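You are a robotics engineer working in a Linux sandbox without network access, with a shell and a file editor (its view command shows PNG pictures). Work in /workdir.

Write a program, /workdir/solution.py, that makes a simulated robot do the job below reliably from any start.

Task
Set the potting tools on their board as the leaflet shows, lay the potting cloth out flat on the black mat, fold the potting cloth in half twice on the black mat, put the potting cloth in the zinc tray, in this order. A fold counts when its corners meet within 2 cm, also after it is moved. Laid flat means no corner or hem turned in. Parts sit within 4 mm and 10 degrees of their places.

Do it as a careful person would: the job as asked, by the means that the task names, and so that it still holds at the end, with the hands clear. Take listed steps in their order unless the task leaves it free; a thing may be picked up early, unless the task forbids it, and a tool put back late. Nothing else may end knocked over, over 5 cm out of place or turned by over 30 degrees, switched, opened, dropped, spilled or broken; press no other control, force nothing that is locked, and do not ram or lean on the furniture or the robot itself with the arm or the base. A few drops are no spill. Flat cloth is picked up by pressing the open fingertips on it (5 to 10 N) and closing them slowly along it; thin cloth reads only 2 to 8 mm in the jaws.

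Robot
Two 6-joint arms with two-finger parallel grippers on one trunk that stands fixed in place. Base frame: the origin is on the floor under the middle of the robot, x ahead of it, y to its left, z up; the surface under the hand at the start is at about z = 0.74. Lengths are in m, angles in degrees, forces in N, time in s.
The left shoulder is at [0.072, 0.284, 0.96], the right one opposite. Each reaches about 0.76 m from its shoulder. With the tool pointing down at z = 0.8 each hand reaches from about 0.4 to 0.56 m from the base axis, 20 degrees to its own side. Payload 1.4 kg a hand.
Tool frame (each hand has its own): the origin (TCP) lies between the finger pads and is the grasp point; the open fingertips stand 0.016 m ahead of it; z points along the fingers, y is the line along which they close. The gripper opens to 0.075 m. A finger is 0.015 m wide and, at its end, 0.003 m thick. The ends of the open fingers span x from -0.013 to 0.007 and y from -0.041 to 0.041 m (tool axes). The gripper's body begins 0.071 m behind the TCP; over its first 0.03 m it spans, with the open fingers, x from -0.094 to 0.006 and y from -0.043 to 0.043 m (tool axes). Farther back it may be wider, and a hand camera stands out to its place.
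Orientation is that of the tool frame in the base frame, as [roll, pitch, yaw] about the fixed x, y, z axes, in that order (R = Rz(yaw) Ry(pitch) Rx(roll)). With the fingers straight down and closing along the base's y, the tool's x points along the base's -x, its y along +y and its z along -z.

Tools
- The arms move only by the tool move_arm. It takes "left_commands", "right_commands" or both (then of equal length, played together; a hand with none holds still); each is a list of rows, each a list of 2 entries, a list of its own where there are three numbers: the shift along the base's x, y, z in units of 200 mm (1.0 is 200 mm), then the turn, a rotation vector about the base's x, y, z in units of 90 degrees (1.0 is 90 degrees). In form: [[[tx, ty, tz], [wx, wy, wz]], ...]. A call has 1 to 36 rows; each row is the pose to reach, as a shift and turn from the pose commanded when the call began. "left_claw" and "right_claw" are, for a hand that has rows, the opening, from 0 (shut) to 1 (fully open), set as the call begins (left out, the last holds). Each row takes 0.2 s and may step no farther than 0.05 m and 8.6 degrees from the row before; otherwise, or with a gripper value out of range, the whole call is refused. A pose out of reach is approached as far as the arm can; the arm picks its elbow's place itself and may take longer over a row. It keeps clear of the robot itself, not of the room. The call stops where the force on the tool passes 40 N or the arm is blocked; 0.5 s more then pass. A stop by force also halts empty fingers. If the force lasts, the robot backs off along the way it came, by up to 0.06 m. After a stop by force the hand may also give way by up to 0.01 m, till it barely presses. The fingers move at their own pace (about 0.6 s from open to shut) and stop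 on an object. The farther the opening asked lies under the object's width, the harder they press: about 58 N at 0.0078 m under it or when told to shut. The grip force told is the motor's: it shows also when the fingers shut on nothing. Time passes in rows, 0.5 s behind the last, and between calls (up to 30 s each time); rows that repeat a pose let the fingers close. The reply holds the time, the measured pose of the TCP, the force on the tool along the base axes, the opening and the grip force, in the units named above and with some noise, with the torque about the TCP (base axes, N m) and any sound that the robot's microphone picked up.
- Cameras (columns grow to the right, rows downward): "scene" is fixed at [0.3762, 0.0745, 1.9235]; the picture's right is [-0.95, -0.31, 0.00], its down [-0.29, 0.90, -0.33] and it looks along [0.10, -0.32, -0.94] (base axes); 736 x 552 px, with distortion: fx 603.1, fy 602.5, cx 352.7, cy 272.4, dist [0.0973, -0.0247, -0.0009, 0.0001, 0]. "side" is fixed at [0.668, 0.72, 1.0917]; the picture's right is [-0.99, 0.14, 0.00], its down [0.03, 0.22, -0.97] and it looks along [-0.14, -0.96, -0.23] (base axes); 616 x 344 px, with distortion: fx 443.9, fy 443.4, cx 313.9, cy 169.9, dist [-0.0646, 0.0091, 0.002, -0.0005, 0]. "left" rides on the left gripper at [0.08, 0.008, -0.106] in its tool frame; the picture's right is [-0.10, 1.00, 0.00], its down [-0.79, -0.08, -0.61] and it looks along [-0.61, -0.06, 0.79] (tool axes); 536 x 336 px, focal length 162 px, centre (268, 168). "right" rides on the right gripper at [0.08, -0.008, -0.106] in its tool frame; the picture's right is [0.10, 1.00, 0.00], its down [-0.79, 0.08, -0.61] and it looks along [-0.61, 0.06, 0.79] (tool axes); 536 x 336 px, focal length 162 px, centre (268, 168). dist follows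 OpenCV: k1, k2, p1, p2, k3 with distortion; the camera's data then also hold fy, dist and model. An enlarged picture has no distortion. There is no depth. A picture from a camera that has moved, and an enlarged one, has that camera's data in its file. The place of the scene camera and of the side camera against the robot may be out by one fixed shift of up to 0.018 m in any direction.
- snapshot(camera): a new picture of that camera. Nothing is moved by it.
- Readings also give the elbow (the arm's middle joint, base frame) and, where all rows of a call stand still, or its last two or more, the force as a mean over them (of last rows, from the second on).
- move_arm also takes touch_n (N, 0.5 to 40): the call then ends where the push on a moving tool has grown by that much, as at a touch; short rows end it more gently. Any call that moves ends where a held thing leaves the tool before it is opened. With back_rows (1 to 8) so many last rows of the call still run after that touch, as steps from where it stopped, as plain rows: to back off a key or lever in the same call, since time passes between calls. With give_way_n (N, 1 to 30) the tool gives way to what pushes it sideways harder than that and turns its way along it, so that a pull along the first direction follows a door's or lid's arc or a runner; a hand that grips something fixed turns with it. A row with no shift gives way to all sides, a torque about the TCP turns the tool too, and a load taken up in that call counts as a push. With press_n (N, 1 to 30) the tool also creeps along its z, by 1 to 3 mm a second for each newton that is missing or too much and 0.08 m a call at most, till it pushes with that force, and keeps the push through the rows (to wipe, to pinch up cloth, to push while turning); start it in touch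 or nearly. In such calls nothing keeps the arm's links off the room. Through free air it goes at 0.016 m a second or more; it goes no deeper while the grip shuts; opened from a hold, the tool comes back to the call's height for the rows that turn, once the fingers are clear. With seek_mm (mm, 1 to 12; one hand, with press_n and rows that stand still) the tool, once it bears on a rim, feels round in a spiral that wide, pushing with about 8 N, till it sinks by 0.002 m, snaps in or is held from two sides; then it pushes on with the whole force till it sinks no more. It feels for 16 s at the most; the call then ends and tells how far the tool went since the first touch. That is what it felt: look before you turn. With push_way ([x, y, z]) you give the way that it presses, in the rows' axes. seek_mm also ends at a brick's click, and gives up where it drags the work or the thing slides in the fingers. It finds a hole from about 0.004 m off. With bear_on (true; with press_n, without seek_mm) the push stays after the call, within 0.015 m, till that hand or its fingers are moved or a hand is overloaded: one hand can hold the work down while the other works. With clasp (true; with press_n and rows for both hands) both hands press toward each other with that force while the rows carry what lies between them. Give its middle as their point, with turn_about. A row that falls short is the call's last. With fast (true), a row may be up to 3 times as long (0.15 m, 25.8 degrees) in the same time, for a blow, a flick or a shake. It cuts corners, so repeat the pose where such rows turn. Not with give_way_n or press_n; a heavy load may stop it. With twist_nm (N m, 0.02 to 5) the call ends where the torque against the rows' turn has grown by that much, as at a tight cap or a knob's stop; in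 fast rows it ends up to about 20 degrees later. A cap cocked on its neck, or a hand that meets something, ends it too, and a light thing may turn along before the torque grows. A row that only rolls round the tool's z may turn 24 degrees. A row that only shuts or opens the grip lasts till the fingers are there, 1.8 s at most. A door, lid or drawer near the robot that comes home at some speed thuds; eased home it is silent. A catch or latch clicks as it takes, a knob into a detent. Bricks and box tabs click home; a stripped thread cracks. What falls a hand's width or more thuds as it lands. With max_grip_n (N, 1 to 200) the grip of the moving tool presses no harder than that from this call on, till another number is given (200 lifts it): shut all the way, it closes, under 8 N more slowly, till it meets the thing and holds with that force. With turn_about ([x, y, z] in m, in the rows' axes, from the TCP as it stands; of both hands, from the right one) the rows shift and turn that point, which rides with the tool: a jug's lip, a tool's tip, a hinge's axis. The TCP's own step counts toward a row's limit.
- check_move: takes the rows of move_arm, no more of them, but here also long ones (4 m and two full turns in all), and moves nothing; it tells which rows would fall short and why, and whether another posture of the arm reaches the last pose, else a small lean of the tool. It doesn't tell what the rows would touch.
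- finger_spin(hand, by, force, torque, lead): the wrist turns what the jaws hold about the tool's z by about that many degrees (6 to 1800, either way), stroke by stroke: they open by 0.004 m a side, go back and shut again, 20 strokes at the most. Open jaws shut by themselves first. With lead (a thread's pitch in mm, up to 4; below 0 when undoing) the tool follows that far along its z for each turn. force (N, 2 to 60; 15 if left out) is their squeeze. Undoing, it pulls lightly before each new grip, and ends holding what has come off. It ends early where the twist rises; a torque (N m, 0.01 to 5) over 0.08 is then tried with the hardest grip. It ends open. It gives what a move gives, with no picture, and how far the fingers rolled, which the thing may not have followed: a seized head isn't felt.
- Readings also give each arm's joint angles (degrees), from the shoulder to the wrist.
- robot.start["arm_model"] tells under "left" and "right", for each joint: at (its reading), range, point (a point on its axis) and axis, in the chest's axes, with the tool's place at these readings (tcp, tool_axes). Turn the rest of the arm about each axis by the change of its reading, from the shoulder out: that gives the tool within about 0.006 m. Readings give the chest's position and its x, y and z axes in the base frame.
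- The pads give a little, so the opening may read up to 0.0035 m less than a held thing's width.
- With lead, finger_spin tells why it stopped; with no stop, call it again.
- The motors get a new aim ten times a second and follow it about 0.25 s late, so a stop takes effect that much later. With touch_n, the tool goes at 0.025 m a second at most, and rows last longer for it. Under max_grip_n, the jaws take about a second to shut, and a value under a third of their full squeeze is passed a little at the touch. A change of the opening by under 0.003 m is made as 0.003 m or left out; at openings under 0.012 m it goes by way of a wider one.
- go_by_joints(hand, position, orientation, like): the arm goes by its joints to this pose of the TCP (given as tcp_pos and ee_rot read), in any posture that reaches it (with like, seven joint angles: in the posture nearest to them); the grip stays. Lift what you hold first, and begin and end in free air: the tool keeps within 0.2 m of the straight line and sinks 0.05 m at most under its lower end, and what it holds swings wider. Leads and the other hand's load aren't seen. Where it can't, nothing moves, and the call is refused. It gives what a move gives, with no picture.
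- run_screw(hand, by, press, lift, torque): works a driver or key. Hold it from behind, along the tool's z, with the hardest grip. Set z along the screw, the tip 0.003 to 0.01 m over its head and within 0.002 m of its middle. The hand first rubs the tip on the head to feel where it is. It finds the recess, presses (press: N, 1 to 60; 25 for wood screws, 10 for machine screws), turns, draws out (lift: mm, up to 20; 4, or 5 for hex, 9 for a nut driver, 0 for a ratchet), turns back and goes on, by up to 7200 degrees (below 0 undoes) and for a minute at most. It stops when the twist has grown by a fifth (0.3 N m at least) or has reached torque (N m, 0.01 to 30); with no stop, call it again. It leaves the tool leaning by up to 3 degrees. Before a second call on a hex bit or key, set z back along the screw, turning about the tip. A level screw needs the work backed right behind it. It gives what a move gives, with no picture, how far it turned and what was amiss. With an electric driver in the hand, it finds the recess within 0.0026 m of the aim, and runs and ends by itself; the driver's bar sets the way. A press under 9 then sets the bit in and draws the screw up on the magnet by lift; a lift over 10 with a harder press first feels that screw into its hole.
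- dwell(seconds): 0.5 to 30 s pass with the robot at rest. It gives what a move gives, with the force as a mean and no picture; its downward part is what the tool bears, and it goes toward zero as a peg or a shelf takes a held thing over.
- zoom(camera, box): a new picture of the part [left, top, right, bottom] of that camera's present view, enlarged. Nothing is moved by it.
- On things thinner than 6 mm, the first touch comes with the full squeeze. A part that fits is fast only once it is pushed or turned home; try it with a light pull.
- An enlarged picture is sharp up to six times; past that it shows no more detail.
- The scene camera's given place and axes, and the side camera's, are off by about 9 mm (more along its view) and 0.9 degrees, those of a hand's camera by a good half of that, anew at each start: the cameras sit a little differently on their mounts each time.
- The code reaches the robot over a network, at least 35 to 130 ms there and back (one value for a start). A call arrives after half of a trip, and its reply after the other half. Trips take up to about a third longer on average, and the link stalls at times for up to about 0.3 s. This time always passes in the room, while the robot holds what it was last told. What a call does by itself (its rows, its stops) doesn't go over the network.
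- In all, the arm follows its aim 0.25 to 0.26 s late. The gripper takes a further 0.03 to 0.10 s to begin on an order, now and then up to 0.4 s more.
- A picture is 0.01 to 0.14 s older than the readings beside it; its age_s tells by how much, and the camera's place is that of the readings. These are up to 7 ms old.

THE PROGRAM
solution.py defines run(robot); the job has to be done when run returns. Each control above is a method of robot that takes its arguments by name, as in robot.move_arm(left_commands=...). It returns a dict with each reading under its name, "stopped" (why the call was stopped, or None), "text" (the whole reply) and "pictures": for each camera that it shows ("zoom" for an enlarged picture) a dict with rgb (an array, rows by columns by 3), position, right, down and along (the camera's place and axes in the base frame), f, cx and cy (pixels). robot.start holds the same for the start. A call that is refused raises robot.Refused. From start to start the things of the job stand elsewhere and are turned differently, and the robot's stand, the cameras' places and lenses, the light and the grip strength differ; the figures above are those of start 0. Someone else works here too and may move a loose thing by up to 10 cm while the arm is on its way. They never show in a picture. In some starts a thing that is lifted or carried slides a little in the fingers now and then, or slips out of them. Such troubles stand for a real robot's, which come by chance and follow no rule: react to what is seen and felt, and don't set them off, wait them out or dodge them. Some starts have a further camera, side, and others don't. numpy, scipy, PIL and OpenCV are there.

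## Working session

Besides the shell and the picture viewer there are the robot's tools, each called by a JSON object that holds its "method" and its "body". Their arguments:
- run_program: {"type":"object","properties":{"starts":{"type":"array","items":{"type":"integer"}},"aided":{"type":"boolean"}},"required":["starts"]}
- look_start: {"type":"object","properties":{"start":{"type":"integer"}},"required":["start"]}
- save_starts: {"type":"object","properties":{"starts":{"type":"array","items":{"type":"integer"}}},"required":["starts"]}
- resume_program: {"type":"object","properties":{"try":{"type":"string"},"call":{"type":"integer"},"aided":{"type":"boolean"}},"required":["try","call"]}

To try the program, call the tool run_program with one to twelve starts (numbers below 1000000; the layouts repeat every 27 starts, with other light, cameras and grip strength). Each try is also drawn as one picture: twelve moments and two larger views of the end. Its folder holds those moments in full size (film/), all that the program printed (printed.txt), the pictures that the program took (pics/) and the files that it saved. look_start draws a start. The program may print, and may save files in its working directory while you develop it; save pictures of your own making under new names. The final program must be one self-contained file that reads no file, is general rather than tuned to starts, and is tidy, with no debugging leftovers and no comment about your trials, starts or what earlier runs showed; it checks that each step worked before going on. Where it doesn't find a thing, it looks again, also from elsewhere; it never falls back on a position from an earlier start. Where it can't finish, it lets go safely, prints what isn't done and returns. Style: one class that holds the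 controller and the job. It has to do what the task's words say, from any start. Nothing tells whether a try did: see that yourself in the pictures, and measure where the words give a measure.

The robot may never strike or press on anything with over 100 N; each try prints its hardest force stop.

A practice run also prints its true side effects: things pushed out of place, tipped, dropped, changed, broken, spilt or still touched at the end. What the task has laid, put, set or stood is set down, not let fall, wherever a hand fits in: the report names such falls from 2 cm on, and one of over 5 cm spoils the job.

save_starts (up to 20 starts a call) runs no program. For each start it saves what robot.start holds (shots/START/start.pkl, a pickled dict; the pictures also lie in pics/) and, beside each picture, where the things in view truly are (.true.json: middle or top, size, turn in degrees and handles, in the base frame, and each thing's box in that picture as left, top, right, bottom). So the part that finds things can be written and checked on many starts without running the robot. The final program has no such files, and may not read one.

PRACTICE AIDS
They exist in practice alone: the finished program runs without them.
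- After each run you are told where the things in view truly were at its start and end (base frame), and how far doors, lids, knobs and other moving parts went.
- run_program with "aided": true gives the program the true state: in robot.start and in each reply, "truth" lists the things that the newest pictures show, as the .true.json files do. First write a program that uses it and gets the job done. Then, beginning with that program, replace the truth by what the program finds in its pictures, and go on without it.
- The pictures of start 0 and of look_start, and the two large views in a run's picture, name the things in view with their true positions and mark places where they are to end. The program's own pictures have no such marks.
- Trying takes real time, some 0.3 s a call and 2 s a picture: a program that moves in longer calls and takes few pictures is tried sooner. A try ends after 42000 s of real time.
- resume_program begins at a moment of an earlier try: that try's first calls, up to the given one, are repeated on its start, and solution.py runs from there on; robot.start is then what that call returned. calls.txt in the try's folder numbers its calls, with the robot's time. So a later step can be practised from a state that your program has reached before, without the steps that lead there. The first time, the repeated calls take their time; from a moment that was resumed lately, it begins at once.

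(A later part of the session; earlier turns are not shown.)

```bash
cd /workdir && for s in 157 150; do grep -n -B4 -A12 "grip right 0.0287\|grip right 0.007 " runs/089_start$s/dev.txt | cut -c1-200; echo; done; grep -c "force on the tool" runs/08[5-9]*/dev.txt | grep -v ":0"; grep -n -B5 -A8 "grip left 0.0 \[\[-2.2, 1.7" runs/089_start157/dev.txt | cut -c1-200
```

```text
60-   seek yellow rake 0.26 True err [11 -2  0] 15 tilt 0
61-   stay white fork 0.58 [ 9.  3. -0.] -2 err [153 195   0] 87 tilt 0
62-MOVE air blower right relay cost 7.7 lean 33 h 0.905 to [0.37 0.2 ] t 109 
63-   look right 0.46 0.38 [-2.7 -3.2 -0.5] err [ 1  0 -2] -1 tilt 0
64:   grip right 0.0287 [[-33.3, 8.6, -9.9], [-1.7, -6.0, 0.9]]
65-===== air blower False TRUE [ 253.3 -748.6   -2.8] 7 tilt 0
66-   board share 0.98 [ 0. -0.]
67-   stay squeeze bottle 0.56 [-5.  1.  0.] 0 err [ 3  4 -1] 4 tilt 0
68-   stay air blower 0.68 [ 2.  3. -0.] 0 err [ 3  4 -2] -1 tilt 0
69-   seek air blower 0.68 True err [ 3  4 -2] -1 tilt 0
70-   seek twine spool 0.11 True err [-14  35  -1] -1 tilt 0
71-   seek twine spool 0.11 True err [-6 16 -1] -1 tilt 0
72-   seek twine spool 0.16 True err [238 -54  -2] -1 tilt 0
73-   seek twine spool 0.20 True err [ 17 285  -5] -1 tilt 0
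74-   seek twine spool 0.20 True err [ 17 285  -5] -1 tilt 0
75-   seek twine spool 0.20 True err [ 17 285  -5] -1 tilt 0
76-   seek twine spool 0.20 True err [ 17 285  -5] -1 tilt 0

18-   board share 0.97 [-0. -0.]
19-   tray moved [  2.5 -10. ]
20-MOVE air blower right relay cost 6.8 lean 33 h 0.851 to [0.36 0.18] t 106 
21-   look right 0.66 0.52 [-3.1 -7.1 -0.5] err [ -4 -10  -1] 179 tilt 0
22:   grip right 0.007 [[-22.2, 11.6, -5.4], [-2.4, -4.1, 1.4]]
23-===== air blower False TRUE [ 320.8 -891.1   -3.8] -9 tilt 0
24-   board share 0.97 [-0.  0.]
25-   tray moved [ 0.  -2.5]
26-   stay squeeze bottle 0.71 [-9. -1. -0.] 0 err [-2 -3 -1] -170 tilt 0
27-   stay air blower 0.73 [ 1. 14. -0.] 0 err [-1 -3 -1] 160 tilt 0
28-   seek air blower 0.73 True err [-1 -3 -1] 160 tilt 0
29-MOVE squeeze bottle right relay cost 3.8 lean -14 h 0.842 to [0.33 0.09] t 135 
30-   look right 0.69 0.80 [-0.9 -5.7  1. ] err [-3 -8  1] -170 tilt 0
31-   grip right 0.0412 [[-0.7, -0.5, -0.3], [0.0, 0.0, -0.2]]
32-   in hand 0.57 0.51 [[4.4, 0.2, -2.8], [0.1, -0.9, 0.0]] err [-1  2  6] -171 tilt 1
33-   down [[0.8, 0.0, 3.9], [0.1, -0.3, -0.2]] [-1.7, -0.2, 7.6]
34-MOVE squeeze bottle left seat cost 1.2 lean 24 h 0.867 to [0.49 0.68] t 173 

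runs/086_start62/dev.txt:1
runs/086_start68/dev.txt:1
runs/086_start87/dev.txt:2
runs/087_start100/dev.txt:1
runs/088_start112/dev.txt:1
runs/088_start119/dev.txt:1
runs/088_start120/dev.txt:2
runs/088_start122/dev.txt:4
runs/089_start135/dev.txt:1
runs/089_start141/dev.txt:3
runs/089_start157/dev.txt:1
runs/089_start162/dev.txt:1
runs/089_start168/dev.txt:2
345-   in hand 0.70 0.52 [[-1.1, 0.0, -3.1], [0.0, -0.6, 0.1]] err [-1 10  1] 0 tilt 0
346-   down [[0.9, 0.8, -0.8], [0.2, -0.3, 0.1]] [0.6, -0.2, 2.8]
347-MOVE purple dibber left seat cost 1.9 lean -0 h 0.855 to [0.49 0.44] t 661 
348-   look left 0.65 0.61 [ 1.3 -7.9  1.1] err [-2  2  1] 1 tilt 0
349-   floor 5.8 of 12.0 [-2.9, 1.7, 5.4]
350:   grip left 0.0 [[-2.2, 1.7, -15.0], [-1.4, -1.3, 0.1]]
351-===== purple dibber False TRUE [ -27.8 -471.2  -12.8] -86 tilt 0
352-   board share 0.98 [ 0. -0.]
353-   seek purple dibber 0.78 True err [ 1  1 -1] 0 tilt 0
354-   seek yellow rake 0.18 True err [15 -2  1] 28 tilt 0
355-   seek yellow rake 0.27 True err [11 -3  1] 14 tilt 0
356-   seek yellow rake 0.27 True err [11 -3  1] 14 tilt 0
357-   seek yellow rake 0.27 True err [11 -3  1] 14 tilt 0
358-   seek yellow rake 0.27 True err [11 -3  1] 14 tilt 0
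```

```bash
cd /workdir && awk '$2>100 && $2<150' runs/089_start150/calls.txt | tr '\n' ';'; echo; awk '$2>100 && $2<150' runs/089_start157/calls.txt | tr '\n' ';'; echo; ls runs/089_start150/film runs/089_start150/pics | head -70; grep -n -B3 -A3 "force on the tool" runs/089_start{141,157,162,168}/dev.txt runs/088_start122/dev.txt | cut -c1-170
```

```text
61 101.3 s move_arm;62 105.5 s move_arm;63 105.5 s snapshot;64 105.9 s snapshot;65 106.1 s zoom;66 106.5 s zoom;67 113.7 s move_arm;68 115.3 s move_arm;69 115.3 s zoom;70 116.7 s move_arm;71 117.7 s move_arm;72 118.6 s move_arm;73 120.2 s move_arm;74 121.2 s move_arm;75 122.1 s move_arm;76 126.9 s move_arm;77 128.0 s move_arm;78 129.8 s move_arm;79 135.3 s move_arm;80 135.4 s snapshot;81 135.6 s zoom;82 136.3 s zoom;83 142.1 s move_arm;84 144.7 s move_arm;85 146.2 s move_arm;86 146.3 s zoom;87 147.7 s move_arm;88 148.6 s move_arm;89 149.6 s move_arm;
69 100.9 s move_arm;70 101.9 s move_arm;71 102.7 s go_by_joints;72 104.2 s move_arm;73 109.0 s move_arm;74 109.1 s snapshot;75 109.4 s snapshot;76 109.7 s zoom;77 109.9 s zoom;78 110.1 s zoom;79 110.2 s zoom;80 110.4 s zoom;81 110.7 s zoom;82 110.8 s zoom;83 111.0 s zoom;84 111.2 s zoom;85 111.3 s zoom;86 111.5 s zoom;87 112.4 s zoom;88 118.6 s move_arm;89 120.2 s move_arm;90 120.2 s zoom;91 121.5 s move_arm;92 122.4 s move_arm;93 124.0 s move_arm;94 124.9 s move_arm;95 125.9 s move_arm;96 131.7 s move_arm;97 132.8 s move_arm;98 134.6 s move_arm;99 139.8 s move_arm;100 139.8 s snapshot;101 140.1 s zoom;102 140.4 s zoom;103 140.5 s zoom;104 140.7 s zoom;105 140.8 s zoom;106 141.0 s zoom;107 141.1 s zoom;108 141.3 s zoom;109 141.4 s zoom;110 141.6 s zoom;111 141.8 s zoom;112 142.6 s zoom;113 149.1 s move_arm;
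runs/089_start150/film:
00_0s.png
01_206s.png
02_865s.png
03_1190s.png
04_1520s.png
05_1882s.png
06_2064s.png
07_2185s.png
08_2358s.png
09_2421s.png
10_2512s.png
11_2512s.png

runs/089_start150/pics:
000_left.json
000_left.png
000_right.json
000_right.png
000_scene.json
000_scene.png
000_side.json
000_side.png
005_scene.json
005_scene.png
009_left.json
009_left.png
011_left.json
011_left.png
014_left.json
014_left.png
016_left.json
016_left.png
019_left.json
019_left.png
021_left.json
021_left.png
024_left.json
024_left.png
026_left.json
026_left.png
029_left.json
029_left.png
033_right.json
033_right.png
035_right.json
035_right.png
038_right.json
038_right.png
040_right.json
040_right.png
043_right.json
043_right.png
047_right.json
047_right.png
049_right.json
049_right.png
052_right.json
052_right.png
054_right.json
054_right.png
058_scene.json
058_scene.png
059_zoom.json
059_zoom.png
060_zoom.json
060_zoom.png
063_scene.json
063_scene.png
078_scene.json
runs/089_start141/dev.txt-13-   seek red spade 0.79 True err [-13  27  -1] -0 tilt 0
runs/089_start141/dev.txt-14-   seek white fork 0.71 True err [-9 27 -1] 0 tilt 0
runs/089_start141/dev.txt-15-   shove left [-22.  51.   0.] cost 0.5 lean 23 share 0.90 128
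runs/089_start141/dev.txt:16:   [stop] 62 stopped in row 2 (left hand): the force on the tool passed its limit a
runs/089_start141/dev.txt-17-   haul left [-27.  62.   0.] miss 24.7 [ -2.4   2.7   0.5 -23.1   1.5   0. ] [0.0, 0.8, 3.9]
runs/089_start141/dev.txt-18-   board share 0.89 [-22.1  19.6]
runs/089_start141/dev.txt-19-   shove left [-21.  35.   0.] cost 0.4 lean 27 share 0.86 158
runs/089_start141/dev.txt:20:   [stop] 74 stopped in row 2 (left hand): the force on the tool passed its limit a
runs/089_start141/dev.txt-21-   haul left [-27.  45.   0.] miss 24.4 [ -1.5   1.6   0.5 -11.8   4.3  -0.1] [1.5, -0.1, 4.8]
runs/089_start141/dev.txt-22-   board share 0.90 [-15.4  20.1]
runs/089_start141/dev.txt-23-   board share 0.90 [-0.1  0. ]
--
runs/089_start141/dev.txt-621-   in hand 0.72 0.72 [[0.3, -0.1, -0.8], [-0.0, -0.5, -0.1]] err [-20  -5  11] 1 tilt 49
runs/089_start141/dev.txt-622-   seat 0.15 44 [ 0.   0.1 -0.3  2.  -5.  -3.6] sd [1.8 2.3 1.2]
runs/089_start141/dev.txt-623-   down [[1.4, 1.3, 8.1], [0.4, -0.6, 0.0]] [-1.8, -0.8, 9.2]
runs/089_start141/dev.txt:624:   [stop] 863 stopped in row 1 (left hand): the force on the tool passed its limit a
runs/089_start141/dev.txt-625-   seat 0.16 54 [ 0.1  0.2 -0.7  2.7 -6.6 -1.9] sd [1.3 2.2 1.3]
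runs/089_start141/dev.txt-626-===== purple dibber False TRUE [-17.7  27.1   1.2] -1 tilt 45
runs/089_start141/dev.txt-627-   board share 0.84 [-0.3 -0.2]
--
runs/089_start157/dev.txt-95-   grip right 0.0409 [[1.0, -0.3, 2.1], [0.2, 0.2, -0.1]]
runs/089_start157/dev.txt-96-   in hand 0.76 0.75 [[-5.1, -0.0, -1.4], [0.0, 0.9, -0.0]] err [-1  5  6] 5 tilt 1
runs/089_start157/dev.txt-97-   down [[-0.2, -0.6, 5.0], [-0.2, 0.0, 0.2]] [1.8, 0.5, 8.1]
runs/089_start157/dev.txt:98:   [stop] 131 stopped in row 1 (right hand): the force on the tool passed its limit 
runs/089_start157/dev.txt-99-MOVE squeeze bottle left seat cost 0.9 lean 24 h 0.840 to [0.53 0.6 ] t 176 
runs/089_start157/dev.txt-100-   look left 0.76 0.80 [-0.9 -5.1  1.9] err [-2  2  2] 5 tilt 0
runs/089_start157/dev.txt-101-   grip left 0.0409 [[0.3, 1.5, 0.1], [-0.3, 0.0, 0.3]]
--
runs/089_start162/dev.txt-33-   look right 0.65 0.45 [ 1.7 -3.5  3.4] err [-1 -9  4] -0 tilt 0
runs/089_start162/dev.txt-34-   grip right 0.0428 [[-5.6, 1.7, -1.4], [-0.3, -1.0, -0.3]]
runs/089_start162/dev.txt-35-   in hand 0.66 0.45 [[-4.2, 0.3, 4.8], [-0.1, -2.2, 0.0]] err [ 1 -2  5] 0 tilt 2
runs/089_start162/dev.txt:36:   [stop] 107 stopped in row 5 (right hand): the force on the tool passed its limit 
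runs/089_start162/dev.txt-37-   down [[-1.6, -0.5, 4.6], [-0.1, 0.3, 0.1]] [0.5, 0.2, 1.0]
runs/089_start162/dev.txt-38-MOVE air blower left seat cost 1.9 lean 41 h 0.851 to [0.68 0.18] t 191 
runs/089_start162/dev.txt-39-   look left 0.90 0.80 [-2.5 -1.8  2.9] err [ 2 -5  3] 0 tilt 0
--
runs/089_start168/dev.txt-459-   moved right scene [0. 1.] hem 1.0 worth 1.0 cost 0.8
runs/089_start168/dev.txt-460-   corner dist [70, 93, 265, 88]
runs/089_start168/dev.txt-461-   pinch right lean 16 0.002 [[1, 2, 3], [-1, 2, 1], [2, 3, 1]]
runs/089_start168/dev.txt:462:   [stop] 1342 stopped in row 22 (left hand): the force on the tool passed its limit 
runs/089_start168/dev.txt-463-   stretch 0.175 -> 0.175 0.175 0.0 0.002
runs/089_start168/dev.txt-464-   lay way -84 cost 0.37 9.8 drag 0.0 len 0.36 [array([0.371, 0.027])]
runs/089_start168/dev.txt-465-   board share 0.84 [ 0. -0.]
--
runs/089_start168/dev.txt-471-   moved right scene [-1.  1.] hem 1.0 worth 1.0 cost 0.3
runs/089_start168/dev.txt-472-   corner dist [115, 129, 226, 27]
runs/089_start168/dev.txt-473-   pinch right lean 20 0.0024 [[1, 2, 3], [0, 2, 1], [3, 7, 2]]
runs/089_start168/dev.txt:474:   [stop] 1380 stopped in row 24 (left hand): the force on the tool passed its limit 
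runs/089_start168/dev.txt-475-   stretch 0.130 -> 0.280 0.252 0.0024 0.0024
runs/089_start168/dev.txt-476-   flip -0.014 1
runs/089_start168/dev.txt-477-   lay way -84 cost 2.86 30.4 drag 0.0 len 0.37 [array([0.509, 0.055]), array([0.275, 0.031])]
--
runs/088_start122/dev.txt-477-PACKET 040_packet share 0.260 [189, 185, 193, 198] swing 12 LAYERS s [9, 1, 0, 7] out [-9, -1, 0, -12] z [4, 2, 1, 1] MAX 14 ADJ 14
runs/088_start122/dev.txt-478-   tow 1.9652610807305606 ('right', 0.017499999999999998) size [0.189 0.185 0.193 0.198]
runs/088_start122/dev.txt-479-   shift right [4.6 1.4] 0.94 known 0.71
runs/088_start122/dev.txt:480:   [stop] 1412 stopped in row 1 (right hand): the force on the tool passed its limit 
runs/088_start122/dev.txt-481-   tow grip 0.0214 [-4.5 -6.6 -2.6]
runs/088_start122/dev.txt-482-     LAYERS s [9, 1, 0, 7] out [-9, -1, 0, -12] z [4, 2, 1, 1] MAX 14 ADJ 14
runs/088_start122/dev.txt-483-   laid LAYERS s [9, 1, 0, 7] out [-9, -1, 0, -12] z [4, 2, 1, 1] MAX 14 ADJ 14
--
runs/088_start122/dev.txt-489-PACKET 043_packet share 0.260 [189, 185, 193, 198] swing 12 LAYERS s [9, 1, 0, 7] out [-9, -1, 0, -12] z [4, 2, 1, 1] MAX 14 ADJ 14
runs/088_start122/dev.txt-490-   tow 1.9727524656793716 ('right', 0.017499999999999998) size [0.189 0.185 0.193 0.198]
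runs/088_start122/dev.txt-491-   shift right [4.4 1.4] 0.94 known 0.69
runs/088_start122/dev.txt:492:   [stop] 1434 stopped in row 1 (right hand): the force on the tool passed its limit 
runs/088_start122/dev.txt-493-   tow grip 0.0262 [-2.7 -4.1 -1.5]
runs/088_start122/dev.txt-494-     LAYERS s [9, 1, 0, 7] out [-9, -1, 0, -12] z [4, 2, 1, 1] MAX 14 ADJ 14
runs/088_start122/dev.txt-495-   laid LAYERS s [9, 1, 0, 7] out [-9, -1, 0, -12] z [4, 2, 1, 1] MAX 14 ADJ 14
--
runs/088_start122/dev.txt-500-PACKET 046_packet share 0.260 [189, 185, 193, 198] swing 12 LAYERS s [9, 1, 0, 7] out [-9, -1, 0, -12] z [4, 2, 1, 1] MAX 14 ADJ 14
runs/088_start122/dev.txt-501-   tow 1.9616404363535735 ('right', 0.017499999999999998) size [0.189 0.185 0.193 0.198]
runs/088_start122/dev.txt-502-   shift right [4.6 1.6] 0.94 known 0.70
runs/088_start122/dev.txt:503:   [stop] 1454 stopped in row 2 (right hand): the force on the tool passed its limit 
runs/088_start122/dev.txt-504-   tow grip 0.0035 [-6.6 -3.2 -0.2]
runs/088_start122/dev.txt-505-     LAYERS s [9, 1, 0, 8] out [-9, -1, 0, -12] z [4, 2, 1, 1] MAX 14 ADJ 14
runs/088_start122/dev.txt:506:   [stop] 1465 stopped in row 2 (right hand): the force on the tool passed its limit 
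runs/088_start122/dev.txt-507-   tow grip 0.0048 [-0.3 -3.5  1.7]
runs/088_start122/dev.txt-508-     LAYERS s [9, 1, 0, 8] out [-10, -1, 0, -12] z [4, 3, 1, 1] MAX 14 ADJ 14
runs/088_start122/dev.txt-509-   laid LAYERS s [5, -3, 0, 9] out [-11, -2, 0, -10] z [6, 5, 3, 3] MAX 14 ADJ 13
```

```bash
cd /workdir && ls runs/089_start150/pics | sed -n 70,100p | tr '\n' ' '; ls runs/089_start157/pics | sed -n 50,100p | tr '\n' ' '; cat src/c_body.py | sed -n 1,114p; cat src/d_space.py
```

```text
100_zoom.png 1016_zoom.json 1016_zoom.png 1018_left.json 1018_left.png 101_zoom.json 101_zoom.png 1022_scene.json 1022_scene.png 1023_zoom.json 1023_zoom.png 1024_scene.json 1024_scene.png 1025_zoom.json 1025_zoom.png 1026_zoom.json 1026_zoom.png 1027_zoom.json 1027_zoom.png 1028_zoom.json 1028_zoom.png 1043_zoom.json 1043_zoom.png 1045_zoom.json 1045_zoom.png 1065_scene.json 1065_scene.png 1066_zoom.json 1066_zoom.png 1067_zoom.json 1067_zoom.png 055_zoom.png 056_zoom.json 056_zoom.png 057_zoom.json 057_zoom.png 058_zoom.json 058_zoom.png 059_zoom.json 059_zoom.png 060_zoom.json 060_zoom.png 061_zoom.json 061_zoom.png 062_zoom.json 062_zoom.png 063_zoom.json 063_zoom.png 064_zoom.json 064_zoom.png 065_zoom.json 065_zoom.png 066_zoom.json 066_zoom.png 069_scene.json 069_scene.png 089_scene.json 089_scene.png 090_scene.json 090_scene.png 091_zoom.json 091_zoom.png 092_zoom.json 092_zoom.png 093_zoom.json 093_zoom.png 094_zoom.json 094_zoom.png 095_zoom.json 095_zoom.png 096_zoom.json 096_zoom.png 097_zoom.json 097_zoom.png 098_zoom.json 098_zoom.png 099_zoom.json 099_zoom.png 1002_left.json 1002_left.png 1003_zoom.json 1003_zoom.png 

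# ---------------------------------------------------------------- the robot's own shape and errors

PLATFORM = (np.array([0.04, 0.0, 0.83]), np.array([0.12, 0.43, 0.032]))
PARKED = np.radians([-100, -5, 105, 70, 90, 0])
PARKINGS = PARKED + np.radians([[-back, lean, -lean, 0, 0, 0] for back, lean in ((0, 0), (20, 0), (42, 0), (42, 30))])
ROW_UNITS, ROW_LIMITS = np.array([0.2, math.pi / 2]), np.array([0.0495, 0.148])
FULL_GAP, TIP = 0.075, 0.016
FINGERTIP = np.array([0.0, 0.0, TIP])
# Sections of a finger: height along the tool's z, x of its back edge, and thickness.
FINGER = ((0.016, -0.005, 0.003), (0.008, -0.012, 0.005), (0.0, -0.018, 0.008), (-0.009, -0.028, 0.011),
          (-0.019, -0.042, 0.015), (-0.03, -0.066, 0.018), (-0.047, -0.096, 0.024))


def nominal_mount(hand):
    s = SIDE[hand]
    along, right = unit([-0.6085, -0.0595 * s, 0.7913]), unit([-0.0973 * s, 0.9953, 0.0])
    return pose(np.array([right, np.cross(along, right), along]).T, [0.0792, 0.008 * s - 0.0007, -0.106])


MOUNT = {h: nominal_mount(h) for h in HANDS}
HAND_LENS = {"f": np.array([162.0, 162.0]), "c": np.array([267.5, 167.5]), "dist": np.zeros(5)}
# Spreads of an arm's errors: joint zeros, backlash, sag of joints 2 to 5, its foot, and its camera's turn and shift.
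ERROR_SPREAD = np.concatenate([np.radians([2.0] * 6), np.radians([0.1, 0.1, 0.1, 0.25, 0.25, 0.4]),
                               np.radians([2.0, 2.0, 5.0, 4.0]), [0.012, 0.012, 0.008], np.radians([0.6] * 3), [0.004] * 3])
FRICTION_BAND = np.radians([0.38, 1.35, 0.85, 0.65, 0.64, 0.58])


def joint_errors(errors, q, sense):
    """True less read joint angles; sense is the way each joint last moved."""
    pitch = q[..., 1] + q[..., 2] + q[..., 3]
    hand = 0.14 * np.sin(pitch)
    fore = hand + FOREARM * np.sin(q[..., 1] + q[..., 2] - FOREARM_SET)
    zero = np.zeros_like(hand)
    levers = np.stack([zero, fore + UPPER_ARM * np.sin(q[..., 1]) - 0.35, fore - 0.25, hand, 0.07 * np.cos(q[..., 4]), zero], -1)
    return errors[:6] + errors[6:12] * sense + np.r_[0, errors[12:16], 0] * levers


def true_pose(hand, errors, q, sense):
    return shifted(tool_pose(hand, q + joint_errors(errors, q, sense)), errors[16:19])


def true_mount(hand, errors):
    return nudged(MOUNT[hand], errors[19:25])


# The corners of the open fingertips that a hand's camera sees farthest out.
TIP_CORNERS = np.array([[0.0062, s * (FULL_GAP / 2 + 0.0015), TIP - 0.0006] for s in (-1, 1)])


def fingertip_pixels(hand, pictures):
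    """Where the open fingertips show in a hand's camera: they alone stay dark in all of its pictures."""
    brightest, found = np.max([p.rgb for p in pictures], 0).mean(2).astype(np.float32), []
    for x, y in project(NS(T=MOUNT[hand], **HAND_LENS), TIP_CORNERS).astype(int) - 20:
        patch = cv2.resize(brightest[y:y + 48, x:x + 40], None, fx=5, fy=5, interpolation=cv2.INTER_CUBIC)
        dark = np.percentile(patch[-60:], 15)
        labels = ndimage.label(ndimage.binary_opening(patch < dark + 22, iterations=3))[0]
        core = labels == 1 + np.bincount(labels[-5], minlength=2)[1:].argmax()
        light = np.maximum(ndimage.grey_dilation(ndimage.grey_opening(patch, 15), 17), dark + 44)
        rows, columns = np.nonzero(ndimage.binary_dilation(core, iterations=5) & (patch < (dark + light) / 2))
        top = (columns[rows < rows.min() + 5].mean(), rows.min()) if len(rows) else (0, 0)
        found.append(np.add(top, 0.5) / 5 - 0.5 + [x, y])
    return np.array(found)


def friction_load(q):
    """The shoulder's friction grows with the arm's reach; factors on FRICTION_BAND."""
    reach = UPPER_ARM * math.sin(q[1]) + 0.5 * FOREARM * math.sin(q[1] + q[2] - FOREARM_SET)
    return np.array([1, 0.3 + 2.5 * abs(reach), 1, 1, 1, 1])


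def box_corners(middle, half):
    return np.asarray(middle) + np.array(list(itertools.product((-1, 1), repeat=3))) * half


def paint_hull(mask, cam, points):
    """Paints the convex hull of the points that lie in front of the camera."""
    points = points[(points - cam.T[:3, 3]) @ cam.T[:3, 2] > 0.008]
    if len(points) > 2:
        pixels = np.clip(project(cam, points), -4000, 4000)
        cv2.fillConvexPoly(mask, cv2.convexHull(np.round(pixels).astype(np.int32)), 1)


def hand_blocks(gap):
    """Convex pieces that hold a gripper with this opening, as corner points in its tool frame."""
    fingers = [np.array([[x, s * (gap / 2 + y), z] for z, xs, thick in ((TIP, (-0.013, 0.007), 0.003), (-0.075, (-0.1, 0.007), 0.03))
                         for x in xs for y in (0, thick)]) for s in (1, -1)]
    return fingers + [box_corners([-0.044, 0, -0.087], [0.052, 0.06, 0.018]), box_corners([-0.044, 0, -0.14], [0.04, 0.04, 0.04])]


def cover(cam, mask):
    """Blanks every colour where the mask is set."""
    cam.covered = mask > 0
    cam.tones[cam.covered] = (5.0, 5.0, 0.0)
    cam.maps = {}
    return cam


def shown(cam, points):
    """The share of these points that lie in a picture and are not covered there."""
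    pixels = project(cam, points[None])
    return (in_view(cam, pixels) & (sample(cam.covered.astype(np.uint8), pixels) == 0)).mean()


STIFFNESS = np.array([80.0, 80.0, 80.0, 20.0, 10.0, 10.0])


def give(hand, q):
    """How far the motors' aims, and the commanded fingertips, must lead for each newton that those push straight down."""
    tips = np.array([apply(tool_pose(hand, q + d), FINGERTIP) for d in np.vstack([np.zeros(6), 1e-4 * np.eye(6)])])
    J = (tips[1:] - tips[0]) / 1e-4
    lead = -J @ UP / STIFFNESS
    return lead, J.T @ lead


# ---------------------------------------------------------------- free space

STRAY, SHOVE_RUN, RIM_GAP = 0.041, 0.012, 0.034


def solid(T, half, radius=0.0):
    """A box with this pose and half size, grown sideways by a radius; with no width it is a cylinder."""
    return NS(T=T, half=np.asarray(half, float), radius=radius)


def distance_to(s, points):
    d = np.abs((points - s.T[:3, 3]) @ s.T[:3, :3]) - s.half
    x, y, z = d[..., 0], d[..., 1], d[..., 2]
    side = np.hypot(np.maximum(x, 0), np.maximum(y, 0)) + np.minimum(np.maximum(x, y), 0) - s.radius
    return np.hypot(np.maximum(side, 0), np.maximum(z, 0)) + np.minimum(np.maximum(side, z), 0)


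def hand_balls(gap):
    """Balls (x, y, z, radius) that fill out a gripper with this opening, its wrist and its camera, in the tool frame."""
    balls = []
    for s, (z, back, thick) in itertools.product((1, -1), FINGER):
        r = thick / 2
        xs = np.linspace(back + r, 0.007 - r, math.ceil((0.007 - back) / max(0.012, thick)) + 1)
        balls += [(x, s * (gap / 2 + r), z - r * (z > 0.01), r) for x in xs]
    balls += [(x, y, -0.073, 0.014) for x in np.linspace(-0.083, -0.005, 4) for y in np.linspace(-0.033, 0.033, 4)]
    balls += [(-0.044, 0, z, 0.033) for z in (-0.1, -0.13)] + [(-0.088, 0, -0.1, 0.02), (*WRIST_IN_TOOL, 0.052)]
    return np.array(balls + [(x, 0, -0.12, 0.013) for x in (0.0, 0.025, 0.05, 0.07)] + [(0.093, 0, -0.117, 0.024)])


def arm_balls(hand, q):
    """Centres (... x n x 3) and radii of balls along the upper arm, the forearm and the wrist link."""
    joints = arm_joints(hand, q)
    centres = [joints[..., i, :] * (1 - s) + joints[..., i + 1, :] * s
               for i, s in ((0, 0.4), (0, 0.7), (1, 0), (1, 0.2), (1, 0.4), (1, 0.6), (1, 0.8), (2, 0), (2, 0.5))]
    return np.stack(centres, -2), np.array([0.04, 0.04, 0.055, 0.055, 0.05, 0.045, 0.045, 0.045, 0.045])


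def placed(T, points):
    """The points under each of the poses (m x n x 3)."""
    return points @ np.swapaxes(T[..., :3, :3], -1, -2) + T[..., None, :3, 3]


def lowest(T, gap, behind):
    """How low a gripper comes at these tool poses, but for the ends of its fingers up to this far behind the TCP."""
    body = hand_balls(gap)
    body = body[body[:, 2] < -behind]
    return (placed(T, body[:, :3])[..., 2] - body[:, 3]).min(1)


def least_distance(solids, centres, radii):
    """For each of m sets of balls, the least distance to any of the solids, up to 5 cm."""
    least = np.full(len(centres), 0.05)
    middle = centres.mean(1)
    size = np.linalg.norm(centres - middle[:, None], axis=2).max(1) + radii.max()
    for s in solids:
        near = distance_to(s, middle) - size < least
        if near.any():
            least[near] = np.minimum(least[near], (distance_to(s, centres[near]) - radii).min(1))
    return least


# Tool axes for an arm that points along x: every roll, with leans outward and to either side.
STANCES = np.array([turn([side, 0, 0]) @ hand_axes(yaw, lean, 0.0) for yaw in np.radians(np.arange(-112, 113, 14))
                    for lean in np.radians(np.arange(-24, 101, 8)) for side in np.radians([-22, 0, 22])])
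NEAR_TURNS = np.array([turn([side, 0, 0]) @ turn([0, lean, 0]) for lean in np.radians(np.arange(-48, 49, 6))
                       for side in np.radians([-12, 0, 12])])


def hinge_turns(hinge):
    """Turns of a tool that holds a crease: wide ones about the crease, and small ones about the other two axes."""
    y = np.array([0.0, 1.0, 0.0])
    return np.array([turn(tilt * hinge) @ turn(twist * y) @ turn(skew * np.cross(hinge, y)) for tilt in np.radians(np.arange(-60, 61, 7.5))
                     for twist in np.radians(np.arange(-24, 25, 8)) for skew in np.radians([-10, 0, 10])])


def crowding(apart):
    """The cost of bringing the two arms this near to each other."""
    return 30 * np.maximum(0.045 - apart, 0) + 100 * (apart < 0.012)


def tip_poses(R, points):
    """Tool poses with these axes that put the fingertips at the points."""
    T = np.tile(np.eye(4), (len(R), 1, 1))
    T[:, :3, :3], T[:, :3, 3] = R, points - R @ FINGERTIP
    return T


def waypoints(corners, spacing):
    """The polylines of one or two hands (hands x corners x 3) cut up in step, and each cut's place among the corners."""
    corners = np.asarray(corners, float)
    parts, places = [], []
    for i in range(corners.shape[1] - 1):
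        count = math.ceil(np.linalg.norm(corners[:, i + 1] - corners[:, i], axis=1).max() / spacing + 1e-6)
        s = (np.arange(count) + 1) / count
        parts.append(corners[:, i, None] * (1 - s[:, None]) + corners[:, i + 1, None] * s[:, None])
        places.append(i + s)
    return np.concatenate(parts, 1), np.concatenate(places)
```

```bash
cd /workdir && sed -n 1,140p src/h_plan.py; cat t115.py
```

```text
    # ------------------------------------------------------------ keeping clear

    def solids(self, skip=()):
        found = {"platform": [solid(pose(p=PLATFORM[0]), PLATFORM[1])]}
        found["table"] = [solid(pose(p=[0, 0, TABLE_Z - 0.1]), (3, 3, 0.1))]
        found.update(self.furniture(), **self.item_solids(), heap=self.heap)
        return [s for name, parts in found.items() if name not in skip for s in parts]

    def furniture(self):
        F = self.table_frame()
        rim = [solid(self.tray @ pose(p=[*(TRAY_HALF * side), 0]), (*np.where(side, 0.002, TRAY_HALF), TRAY_RIM))
               for side in ((1, 0), (-1, 0), (0, 1), (0, -1))]
        return {"board": [solid(shifted(self.board, -UP * 0.02), (*BOARD_HALF, 0.02))], "tray": rim,
                "leaflet": [solid(F @ pose(turn([0, 0.55, 0]), [0.38, 0.335, 0.1]), (0.06, 0.25, 0.17))],
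                "wall": [solid(F @ pose(p=[0.97, 0, 0]), (0.5, 3, 3))]}

    def item_solids(self):
        return {item.name: [solid(self.poses[item.name] @ s.T, s.half, s.radius) for s in item.solids] for item in KIT if item.name in self.poses}

    def clearance(self, hand, T, q, gap, skip=(), load=None):
        """Least distance of an arm, at true tool poses T with angles q, from the things round it and the other arm."""
        balls = hand_balls(gap) if load is None else np.vstack([hand_balls(gap), load])
        centres, solids = placed(T, balls[:, :3]), self.solids(skip)
        links, link_radii = arm_balls(hand, q)
        least = np.minimum(least_distance(solids, centres, balls[:, 3]), least_distance(solids, links, link_radii))
        if OTHER[hand] not in skip:
            other = OTHER[hand]
            theirs = hand_balls(self.gap(other))[::3]
            others, other_radii = arm_balls(other, self.motor_angles(other))
            others = np.vstack([others, apply(self.where(other), theirs[:, :3]), SHOULDER[other], SHOULDER[other] - 0.06 * UP])
            other_radii = np.r_[other_radii, theirs[:, 3] + 0.01, 0.06, 0.06]
            mine, radii = np.concatenate([centres[:, ::3], links], 1), np.r_[balls[::3, 3] + 0.01, link_radii]
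            for centre, radius in zip(others, other_radii):
                least = np.minimum(least, (np.linalg.norm(mine - centre, axis=2) - radii).min(1) - radius)
        foot = solid(pose(p=SHOULDER[hand] - 0.05 * UP), (0, 0, 0.1), 0.055)
        return np.minimum(least, least_distance([foot], centres, balls[:, 3]))

    def pose_quality(self, hand, T, gap, skip=(), load=None):
        """Joint slack and clearance for true tool poses; poses out of reach get no clearance."""
        q, slack = self.angles_for(hand, T)
        room, ok = np.full(len(T), -1.0), slack > 0.02
        if ok.any():
            room[ok] = self.clearance(hand, T[ok], q[ok], gap, skip, load)
        return slack, room

    def way_to(self, hand, goal, gap=0.0, load=None, skip=()):
        """Joint path to these motor angles, by way of a raised posture where the direct way is not clear."""
        start, width = self.motor_angles(hand), max(gap, self.gap(hand))

        def room(route):
            q = np.concatenate([np.linspace(a, b, int(np.abs(b - a).max() / 0.04) + 2) for a, b in zip(route, route[1:])])
            T = np.array([true_pose(hand, self.errors[hand], x, 0.0) for x in q])
            clear = self.clearance(hand, T, q, width, skip, load)
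            from_start, to_goal = (np.linalg.norm(T[:, :3, 3] - T[i, :3, 3], axis=1) for i in (0, -1))
            wanted = np.minimum(0.03, np.minimum(clear[0] - 0.004 + 0.1 * from_start, clear[-1] - 0.004 + 0.1 * to_goal))
            return (clear - wanted).min()

        def raised(q, by):
            return np.clip(q - by * np.array([0, 1.0, 0.2, -0.8, 0, 0]), JOINT_LOW + 0.05, JOINT_HIGH - 0.05)

        def folded(q):
            return np.r_[q[0], PARKED[1:4] - [0.25, 0, 0.25], PARKED[4], q[5]]

        routes = [[start, goal]] + [[start, raised((start + goal) / 2, by), goal] for by in (0.2, 0.45)]
        routes += [[start, raised(start, by), raised(goal, by), goal] for by in (0.2, 0.45)]
        routes += [[start, raised(start, 0.25), folded(start), folded(goal), raised(goal, 0.25), goal]]
        route = next((r for r in routes if room(r) >= 0), None) or max(routes, key=room)
        return [q for a, b in zip(route, route[1:]) for q in self.swing(hand, b, a)]

    def travel(self, hand, T, gap=None, load=None, skip=(), **options):
        """Takes an arm clear of everything to a tool pose, setting its opening on the way."""
        path = self.way_to(hand, self.angles_for(hand, T)[0], gap or 0.0, load, skip)
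        return self.play({hand: path}, None if gap is None else {hand: gap}, free=True, **options)

    def park(self, hands=HANDS):
        """Folds arms out to their sides, clear of the table and of the scene camera's view."""
        for group in [hands] + 2 * [[h] for h in hands]:
            paths = {h: (self.swing if self.tray is None else self.way_to)(h, self.parking[h]) for h in group if not self.parked(h)}
            if paths:
                self.play(paths, free=True)

    def parked(self, hand):
        return np.abs(self.motor_angles(hand) - self.parking[hand]).max() < 0.1

    def choose_parking(self):
        """Lets each arm park as far back as it takes to leave board and tray in the scene camera's sight."""
        eye = self.scene_pose[:3, 3]
        rays = np.vstack([apply(T, box_grid((0, 0), half, 0.025)) for T, half in ((self.board, BOARD_HALF), (self.tray, TRAY_HALF))]) - eye
        for hand in HANDS:
            centres, radii = arm_balls(hand, PARKINGS)
            passing = np.linalg.norm(np.cross(centres[..., None, :] - eye, rays), axis=-1) / np.linalg.norm(rays, axis=1)
            self.parking[hand] = PARKINGS[((passing < radii[:, None] + 0.01).any(1).sum(1) + 3 * np.arange(len(PARKINGS))).argmin()]

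    def arms_apart(self, poses, gap=0.01):
        """Least distance between the two arms at these tool poses (n x 4 x 4 for each)."""
        balls, sets = hand_balls(gap)[::2], []
        for h in HANDS:
            links, radii = arm_balls(h, self.angles_for(h, poses[h])[0])
            sets.append(np.concatenate([placed(poses[h], balls[:, :3]), links], 1))
        radii, (a, b) = np.r_[balls[:, 3] + 0.004, radii], sets
        squares = (a ** 2).sum(2)[:, :, None] + (b ** 2).sum(2)[:, None] - 2 * a @ b.transpose(0, 2, 1)
        return (np.sqrt(np.maximum(squares, 0)) - radii[:, None] - radii).min((1, 2))

    def tip(self, hand):
        return apply(self.where(hand), FINGERTIP)

    def plan_carry(self, hand, points, start, wishes, hinge=None, others=None):
        """Tool poses, near the wished axes, that lead the fingertips from a start pose through points; and their cost.

        A hinge is the tool axis that lies along a held crease; others are the other hand's poses at the same times."""
        last, turns = self.angles_for(hand, start)[0][None], NEAR_TURNS if hinge is None else hinge_turns(hinge)
        totals, layers = np.zeros(1), []
        for i, (p, wish) in enumerate(zip(points, wishes)):
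            if hinge is None:
                T = tip_poses(np.concatenate([wish @ turns, turn([0, 0, heading(p - SHOULDER[hand])]) @ STANCES]), p)
                cost = 0.7 * (2 - T[:, :3, 1] @ wish[:, 1] - T[:, :3, 2] @ wish[:, 2])
            else:
                T = tip_poses(wish @ turns, p)
                cost = 6 * (1 - T[:, :3, :3] @ hinge @ (wish @ hinge)) + (6 if i == len(points) - 1 else 2.5 if i > len(points) - 7 else 0.5) * (1 - T[:, :3, 2] @ wish[:, 2])
            q, slack = self.angles_for(hand, T)
            cost += 3 * np.maximum(0.2 - slack, 0)
            best = np.argsort(cost + 100 * (slack < 0.04))[:min(250, (slack >= 0.04).sum())]
            if not len(best):
                return None, math.inf
            T, q = T[best], q[best]
            room = self.clearance(hand, T, q, 0.01, skip=("table", OTHER[hand]))
            room = np.minimum(room, lowest(T, 0.01, 0.005) - MAT_Z + 0.018)
            cost = cost[best] + 60 * np.maximum(0.028 - room, 0) + 50 * (room < 0.008)
            if others is not None:
                cost += crowding(self.arms_apart({hand: T, OTHER[hand]: others[i][None]})) / 2
            steps = totals + 3 * (((q[:, None] - last) * [1, 1, 1, 1, 1, 0.6]) ** 2).sum(2)
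            layers.append((T, steps.argmin(1)))
            totals, last = steps.min(1) + cost, q
        k, poses = totals.argmin(), []
        for T, back in layers[::-1]:
            poses.insert(0, T[k])
            k = back[k]
        return poses, float(totals.min())

# faithful planning-only run of the items stage, with a jittered layout
exec(open('t29.py').read().split("if __name__")[0]);VERB=False
def ground(j):
    grid=box_grid(j.mat[:2,3],(.6,.6),.01,MAT_Z);F=apply(inverse(j.table_frame()),grid)
    bare=(j.floor_under(grid)<MAT_Z)&(F[:,0]>-.235)&(F[:,0]<.27)&(distance_to(j.heap[0],grid)>0)&(distance_to(solid(pose(p=PLATFORM[0]),PLATFORM[1]+[0,0,.2]),grid)>0)
    for parts in j.item_solids().values():
        for s in parts: bare&=distance_to(solid(s.T,s.half+[0,0,.2],s.radius),grid)>0
    j.ground=NS(origin=grid[0,:2],room=ndimage.distance_transform_edt(bare.reshape(121,121))*.01)
def jittered(i,seed):
    j,t=setup(i);rng=np.random.default_rng(seed)
    M=pose(p=np.r_[rng.normal(0,.007,2),0]*(seed>0));j.mat,j.board,j.tray=M@j.mat,M@j.board,M@j.tray;j.poses={k:M@P for k,P in j.poses.items()}
    j.homes={'board':j.board,'tray':j.tray};j.note=''
    def shove(p):
        k=np.argmax(np.abs(unit(p.by)@j.board[:3,:2])/BOARD_HALF);n=j.board[:3,k];by=p.by
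        if seed: by=(n*(n@by)+rng.uniform(0,1)*(by-n*(n@by)))*(1-rng.uniform(-.002,.008)/norm(by))
        j.board=shifted(j.board,by);j.note+='[%s] '%np.round(by[:2]@j.table_frame()[:2,:2]*1e3)
    def pull(p): j.board=shifted(j.board,p.by);j.note+='pull '
    j.shove,j.pull=shove,pull;j.clear_board();return j
def items(j):
    tries={it.name:0 for it in KIT};out=[]
    while True:
        waiting=[it for it in KIT if it.name not in j.seated and tries[it.name]<2]
        if not waiting: return out
        it=min(waiting,key=lambda it:(it.step,tries[it.name]));tries[it.name]+=1;s=it.name[0:2]+':';ground(j)
        for k in range(4):
            m=j.plan_move(it,relay_cost=2+2*k)
            if m is None: s+='NONE';break
            s+='%s%.0f '%(m.hand[0].upper() if m.final else m.hand[0],m.cost);j.poses[it.name]=flat_pose(*m.target[:3,3],heading(m.target[:,0]))
            if m.final: j.seated.add(it.name);j.poses[it.name]=j.board@it.seat;break
        out.append(s.strip())
if __name__=='__main__':
  for i in eval(sys.argv[1]):
    for seed in eval(sys.argv[2]):
        t0=time.time();j=jittered(i,seed);out=items(j)
        print(i,seed,j.note,'intr %.0f'%(j.intrusion(j.board,BOARD_HALF)*1e3),'OK' if len(j.seated)==9 else 'FAIL',' '.join(out),'%.0fs'%(time.time()-t0),flush=True)
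```

```bash
cd /workdir && cat vl.py | head -40; cat > t148.py <<'E'
exec(open('dev.py').read())
import json,glob,pickle,sys
for s in (150,157,135,162):
    d='runs/089_start%d/'%s
    fs=sorted(glob.glob(d+'pics/*_zoom.json'),key=lambda f:int(f.split('/')[-1].split('_')[0]))
    for f in fs:
        j=json.load(open(f))
        if j['position'][2]<1.2: print(f,j);break
    print(sorted(glob.glob(d+'*.pkl'))[:5], glob.glob(d+'pics/*true*')[:3])
E
python3 t148.py; grep -n "def dev_pic" -A8 exp/ilib.py;  grep -n "def dev_area" -A8 exp/ilib.py; grep -n "def dev_miss" -B14 -A8 exp/ilib.py
```

```text
# montage of new-format v_ files: vv.py cols size files...
exec(open('dev.py').read())
import sys,pickle
from PIL import Image
def vload(f):
    d=pickle.load(open(f,'rb'));rgb=cv2.imdecode(d['rgb'],1);n=rgb.shape[0]
    unk=np.unpackbits(d['unk'])[:n*n].reshape(n,n)>0
    V=cloth_view(d['origin'],d['tones'].astype(np.float32),unk,d['origin']+n*PLAN_STEP/2)
    if V is None: V=NS(origin=d['origin'],share=0)
    V.rgb=rgb;V.d=d;V.tones=d['tones'].astype(np.float32);V.off=d['mat'][:2,3]-np.array(d['tmat']['top'][:2]) if d['tmat'] else np.zeros(2)
    V.C=np.array(d['truth']['own_corners']) if d['truth'] else None
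    return V
def job(ck):
    d=pickle.load(open(ck,'rb'));j=PottingJob.__new__(PottingJob);vars(j).update(d);j.reading={}
    for h in HANDS:
        T=tool_pose(h,PARKED);j.reading.update({h+'_tcp_pos':T[:3,3].tolist(),h+'_ee_rot':Rotation.from_matrix(T[:3,:3]).as_euler('xyz',degrees=True).tolist(),h+'_finger_gap':.06})
    return j
def log(*a): print(*a)
runs/089_start150/pics/085_zoom.json {'position': [0.5015, -0.2101, 0.8945], 'right': [0.4443, 0.8953, -0.0323], 'down': [0.3096, -0.1195, 0.9434], 'along': [0.8407, -0.4292, -0.3302], 'f': 360.7, 'cx': 263.5, 'cy': 253.7, 'age_s': 0.027}
['runs/089_start150/ck_1328.pkl', 'runs/089_start150/ck_1367.pkl', 'runs/089_start150/ck_1423.pkl', 'runs/089_start150/ck_1462.pkl', 'runs/089_start150/ck_597.pkl'] []
runs/089_start157/pics/106_zoom.json {'position': [0.4865, -0.2044, 0.8886], 'right': [0.0719, 0.9969, -0.0339], 'down': [0.3513, 0.0065, 0.9362], 'along': [0.9335, -0.0793, -0.3497], 'f': 375.6, 'cx': 266.8, 'cy': 243.3, 'age_s': 0.051}
['runs/089_start157/ck_1042.pkl', 'runs/089_start157/ck_1204.pkl', 'runs/089_start157/ck_1249.pkl', 'runs/089_start157/ck_1337.pkl', 'runs/089_start157/ck_1374.pkl'] []
runs/089_start135/pics/098_zoom.json {'position': [0.2831, -0.6596, 0.9384], 'right': [0.8056, 0.5924, -0.0034], 'down': [0.3826, -0.516, 0.7663], 'along': [0.4522, -0.6188, -0.6424], 'f': 394.6, 'cx': 271.7, 'cy': 224.0, 'age_s': 0.073}
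['runs/089_start135/p_000_area.pkl', 'runs/089_start135/p_001_area.pkl', 'runs/089_start135/p_002_area.pkl', 'runs/089_start135/p_003_area.pkl', 'runs/089_start135/p_004_area.pkl'] []
runs/089_start162/pics/112_zoom.json {'position': [0.265, -0.6335, 0.9113], 'right': [0.8063, 0.5914, -0.0137], 'down': [0.295, -0.3818, 0.8759], 'along': [0.5127, -0.7103, -0.4823], 'f': 386.2, 'cx': 275.1, 'cy': 238.3, 'age_s': 0.122}
['runs/089_start162/ck_1005.pkl', 'runs/089_start162/ck_551.pkl', 'runs/089_start162/ck_874.pkl', 'runs/089_start162/ck_908.pkl', 'runs/089_start162/ck_963.pkl'] []
16:def dev_pic(j,kind,cam,it,P):
17-    if not getattr(j,'keep',0): return
18-    d=slim(cam);d['rgb']=cv2.imencode('.png',cam.rgb)[1];d['covered']=np.packbits(cam.covered)
19-    pickle.dump(dict(kind=kind,cam=d,item=it.name,P=P,truth=dict(j.robot.truth),board=j.board,poses=dict(j.poses),gains=j.gains,tools={h:j.where(h) for h in HANDS}),open('p_%03d_%s.pkl'%(len(PICS),kind),'wb'));PICS.append(kind)
20-def dev_area(j,cam,it,places,best):
21-    if it.name in j.handled and best: k=getattr(j,'keep',0);j.keep=1;dev_pic(j,'area',cam,it,best.pose);j.keep=k
20:def dev_area(j,cam,it,places,best):
21-    if it.name in j.handled and best: k=getattr(j,'keep',0);j.keep=1;dev_pic(j,'area',cam,it,best.pose);j.keep=k
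1-NAMES={'air blower':'air blower','squeeze bottle':'squeeze bottle','twine spool':'twine spool','powder tub':'sealed powder tub','white fork':'white mini fork','purple dibber':'purple mini dibber','blue brush':'blue mini brush','yellow rake':'yellow mini rake','red spade':'red mini spade'}
2-def true_item(it,t):
3-    x=t[NAMES[it.name]];T=flat_pose(*x['centre'],math.radians(x['yaw']))
4-    return shifted(T,[0,0,it.rest-x['size'][2]/2]) if it.upright else flat_pose(*x['centre'][:2],x['foot_top_z'][0]+.009,math.radians(x['yaw']))@pose(p=[.039-x['size'][0]/2,0,0])
5:def dev_miss(j,it,P):
6-    t=getattr(j.robot,'truth',{})
7-    if P is None or NAMES[it.name] not in t: return ''
8-    T=true_item(it,t);return 'err %s %.0f tilt %s'%(np.round((P-T)[:3,3]*1e3).astype(int),math.degrees(wrap(heading(P[:,0])-heading(T[:,0]))),t[NAMES[it.name]].get('tilt'))
9-def dev_seat(j,it):
10-    t=getattr(j.robot,'truth',{})
11-    if 'tool board' not in t or NAMES[it.name] not in t: return ''
12-    b=t['tool board'];M=inverse(flat_pose(*b['centre'][:2],BOARD_Z,math.radians(b['yaw']))@it.seat)@true_item(it,t)
13-    return 'TRUE %s %.0f tilt %s'%(np.round(M[:3,3]*1e3,1),math.degrees(heading(M[:,0])),t[NAMES[it.name]].get('tilt'))
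```

```bash
cd /workdir && cat > t148.py <<'E'
exec(open('vl.py').read())
import json,glob
ims=[]
for s,n,ck in ((150,85,'ck_597'),(157,106,'ck_1042'),(162,112,'ck_551')):
    d='runs/089_start%d/'%s
    c=json.load(open(d+'pics/%03d_zoom.json'%n));j=job(d+ck+'.pkl')
    ims.append(cv2.resize(cv2.imread(d+'pics/%03d_zoom.png'%n),(420,400)))
    print(s,{k:np.round(v[:3,3],3).tolist() for k,v in j.first_seen.items() if k in('air blower','squeeze bottle','twine spool','powder tub')},c['position'])
    fs=sorted(glob.glob(d+'pics/*_zoom.png'),key=lambda f:int(f.split('/')[-1].split('_')[0]))
    ims.append(cv2.resize(cv2.imread(fs[0]),(420,400)))
cv2.imwrite('tmp/m.png',np.vstack([np.hstack(ims[0::2]),np.hstack(ims[1::2])]))
E
python3 t148.py
```

```text
150 {'squeeze bottle': [0.593, -0.237, 0.805], 'air blower': [0.648, -0.288, 0.79], 'twine spool': [0.486, -0.136, 0.781], 'powder tub': [0.54, -0.186, 0.781]} [0.5015, -0.2101, 0.8945]
157 {'squeeze bottle': [0.578, -0.205, 0.806], 'air blower': [0.652, -0.217, 0.79], 'powder tub': [0.505, -0.193, 0.781], 'twine spool': [0.431, -0.175, 0.78]} [0.4865, -0.2044, 0.8886]
162 {'squeeze bottle': [0.292, -0.705, 0.805], 'air blower': [0.347, -0.754, 0.79], 'twine spool': [0.183, -0.605, 0.781], 'powder tub': [0.238, -0.654, 0.781]} [0.265, -0.6335, 0.9113]
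```

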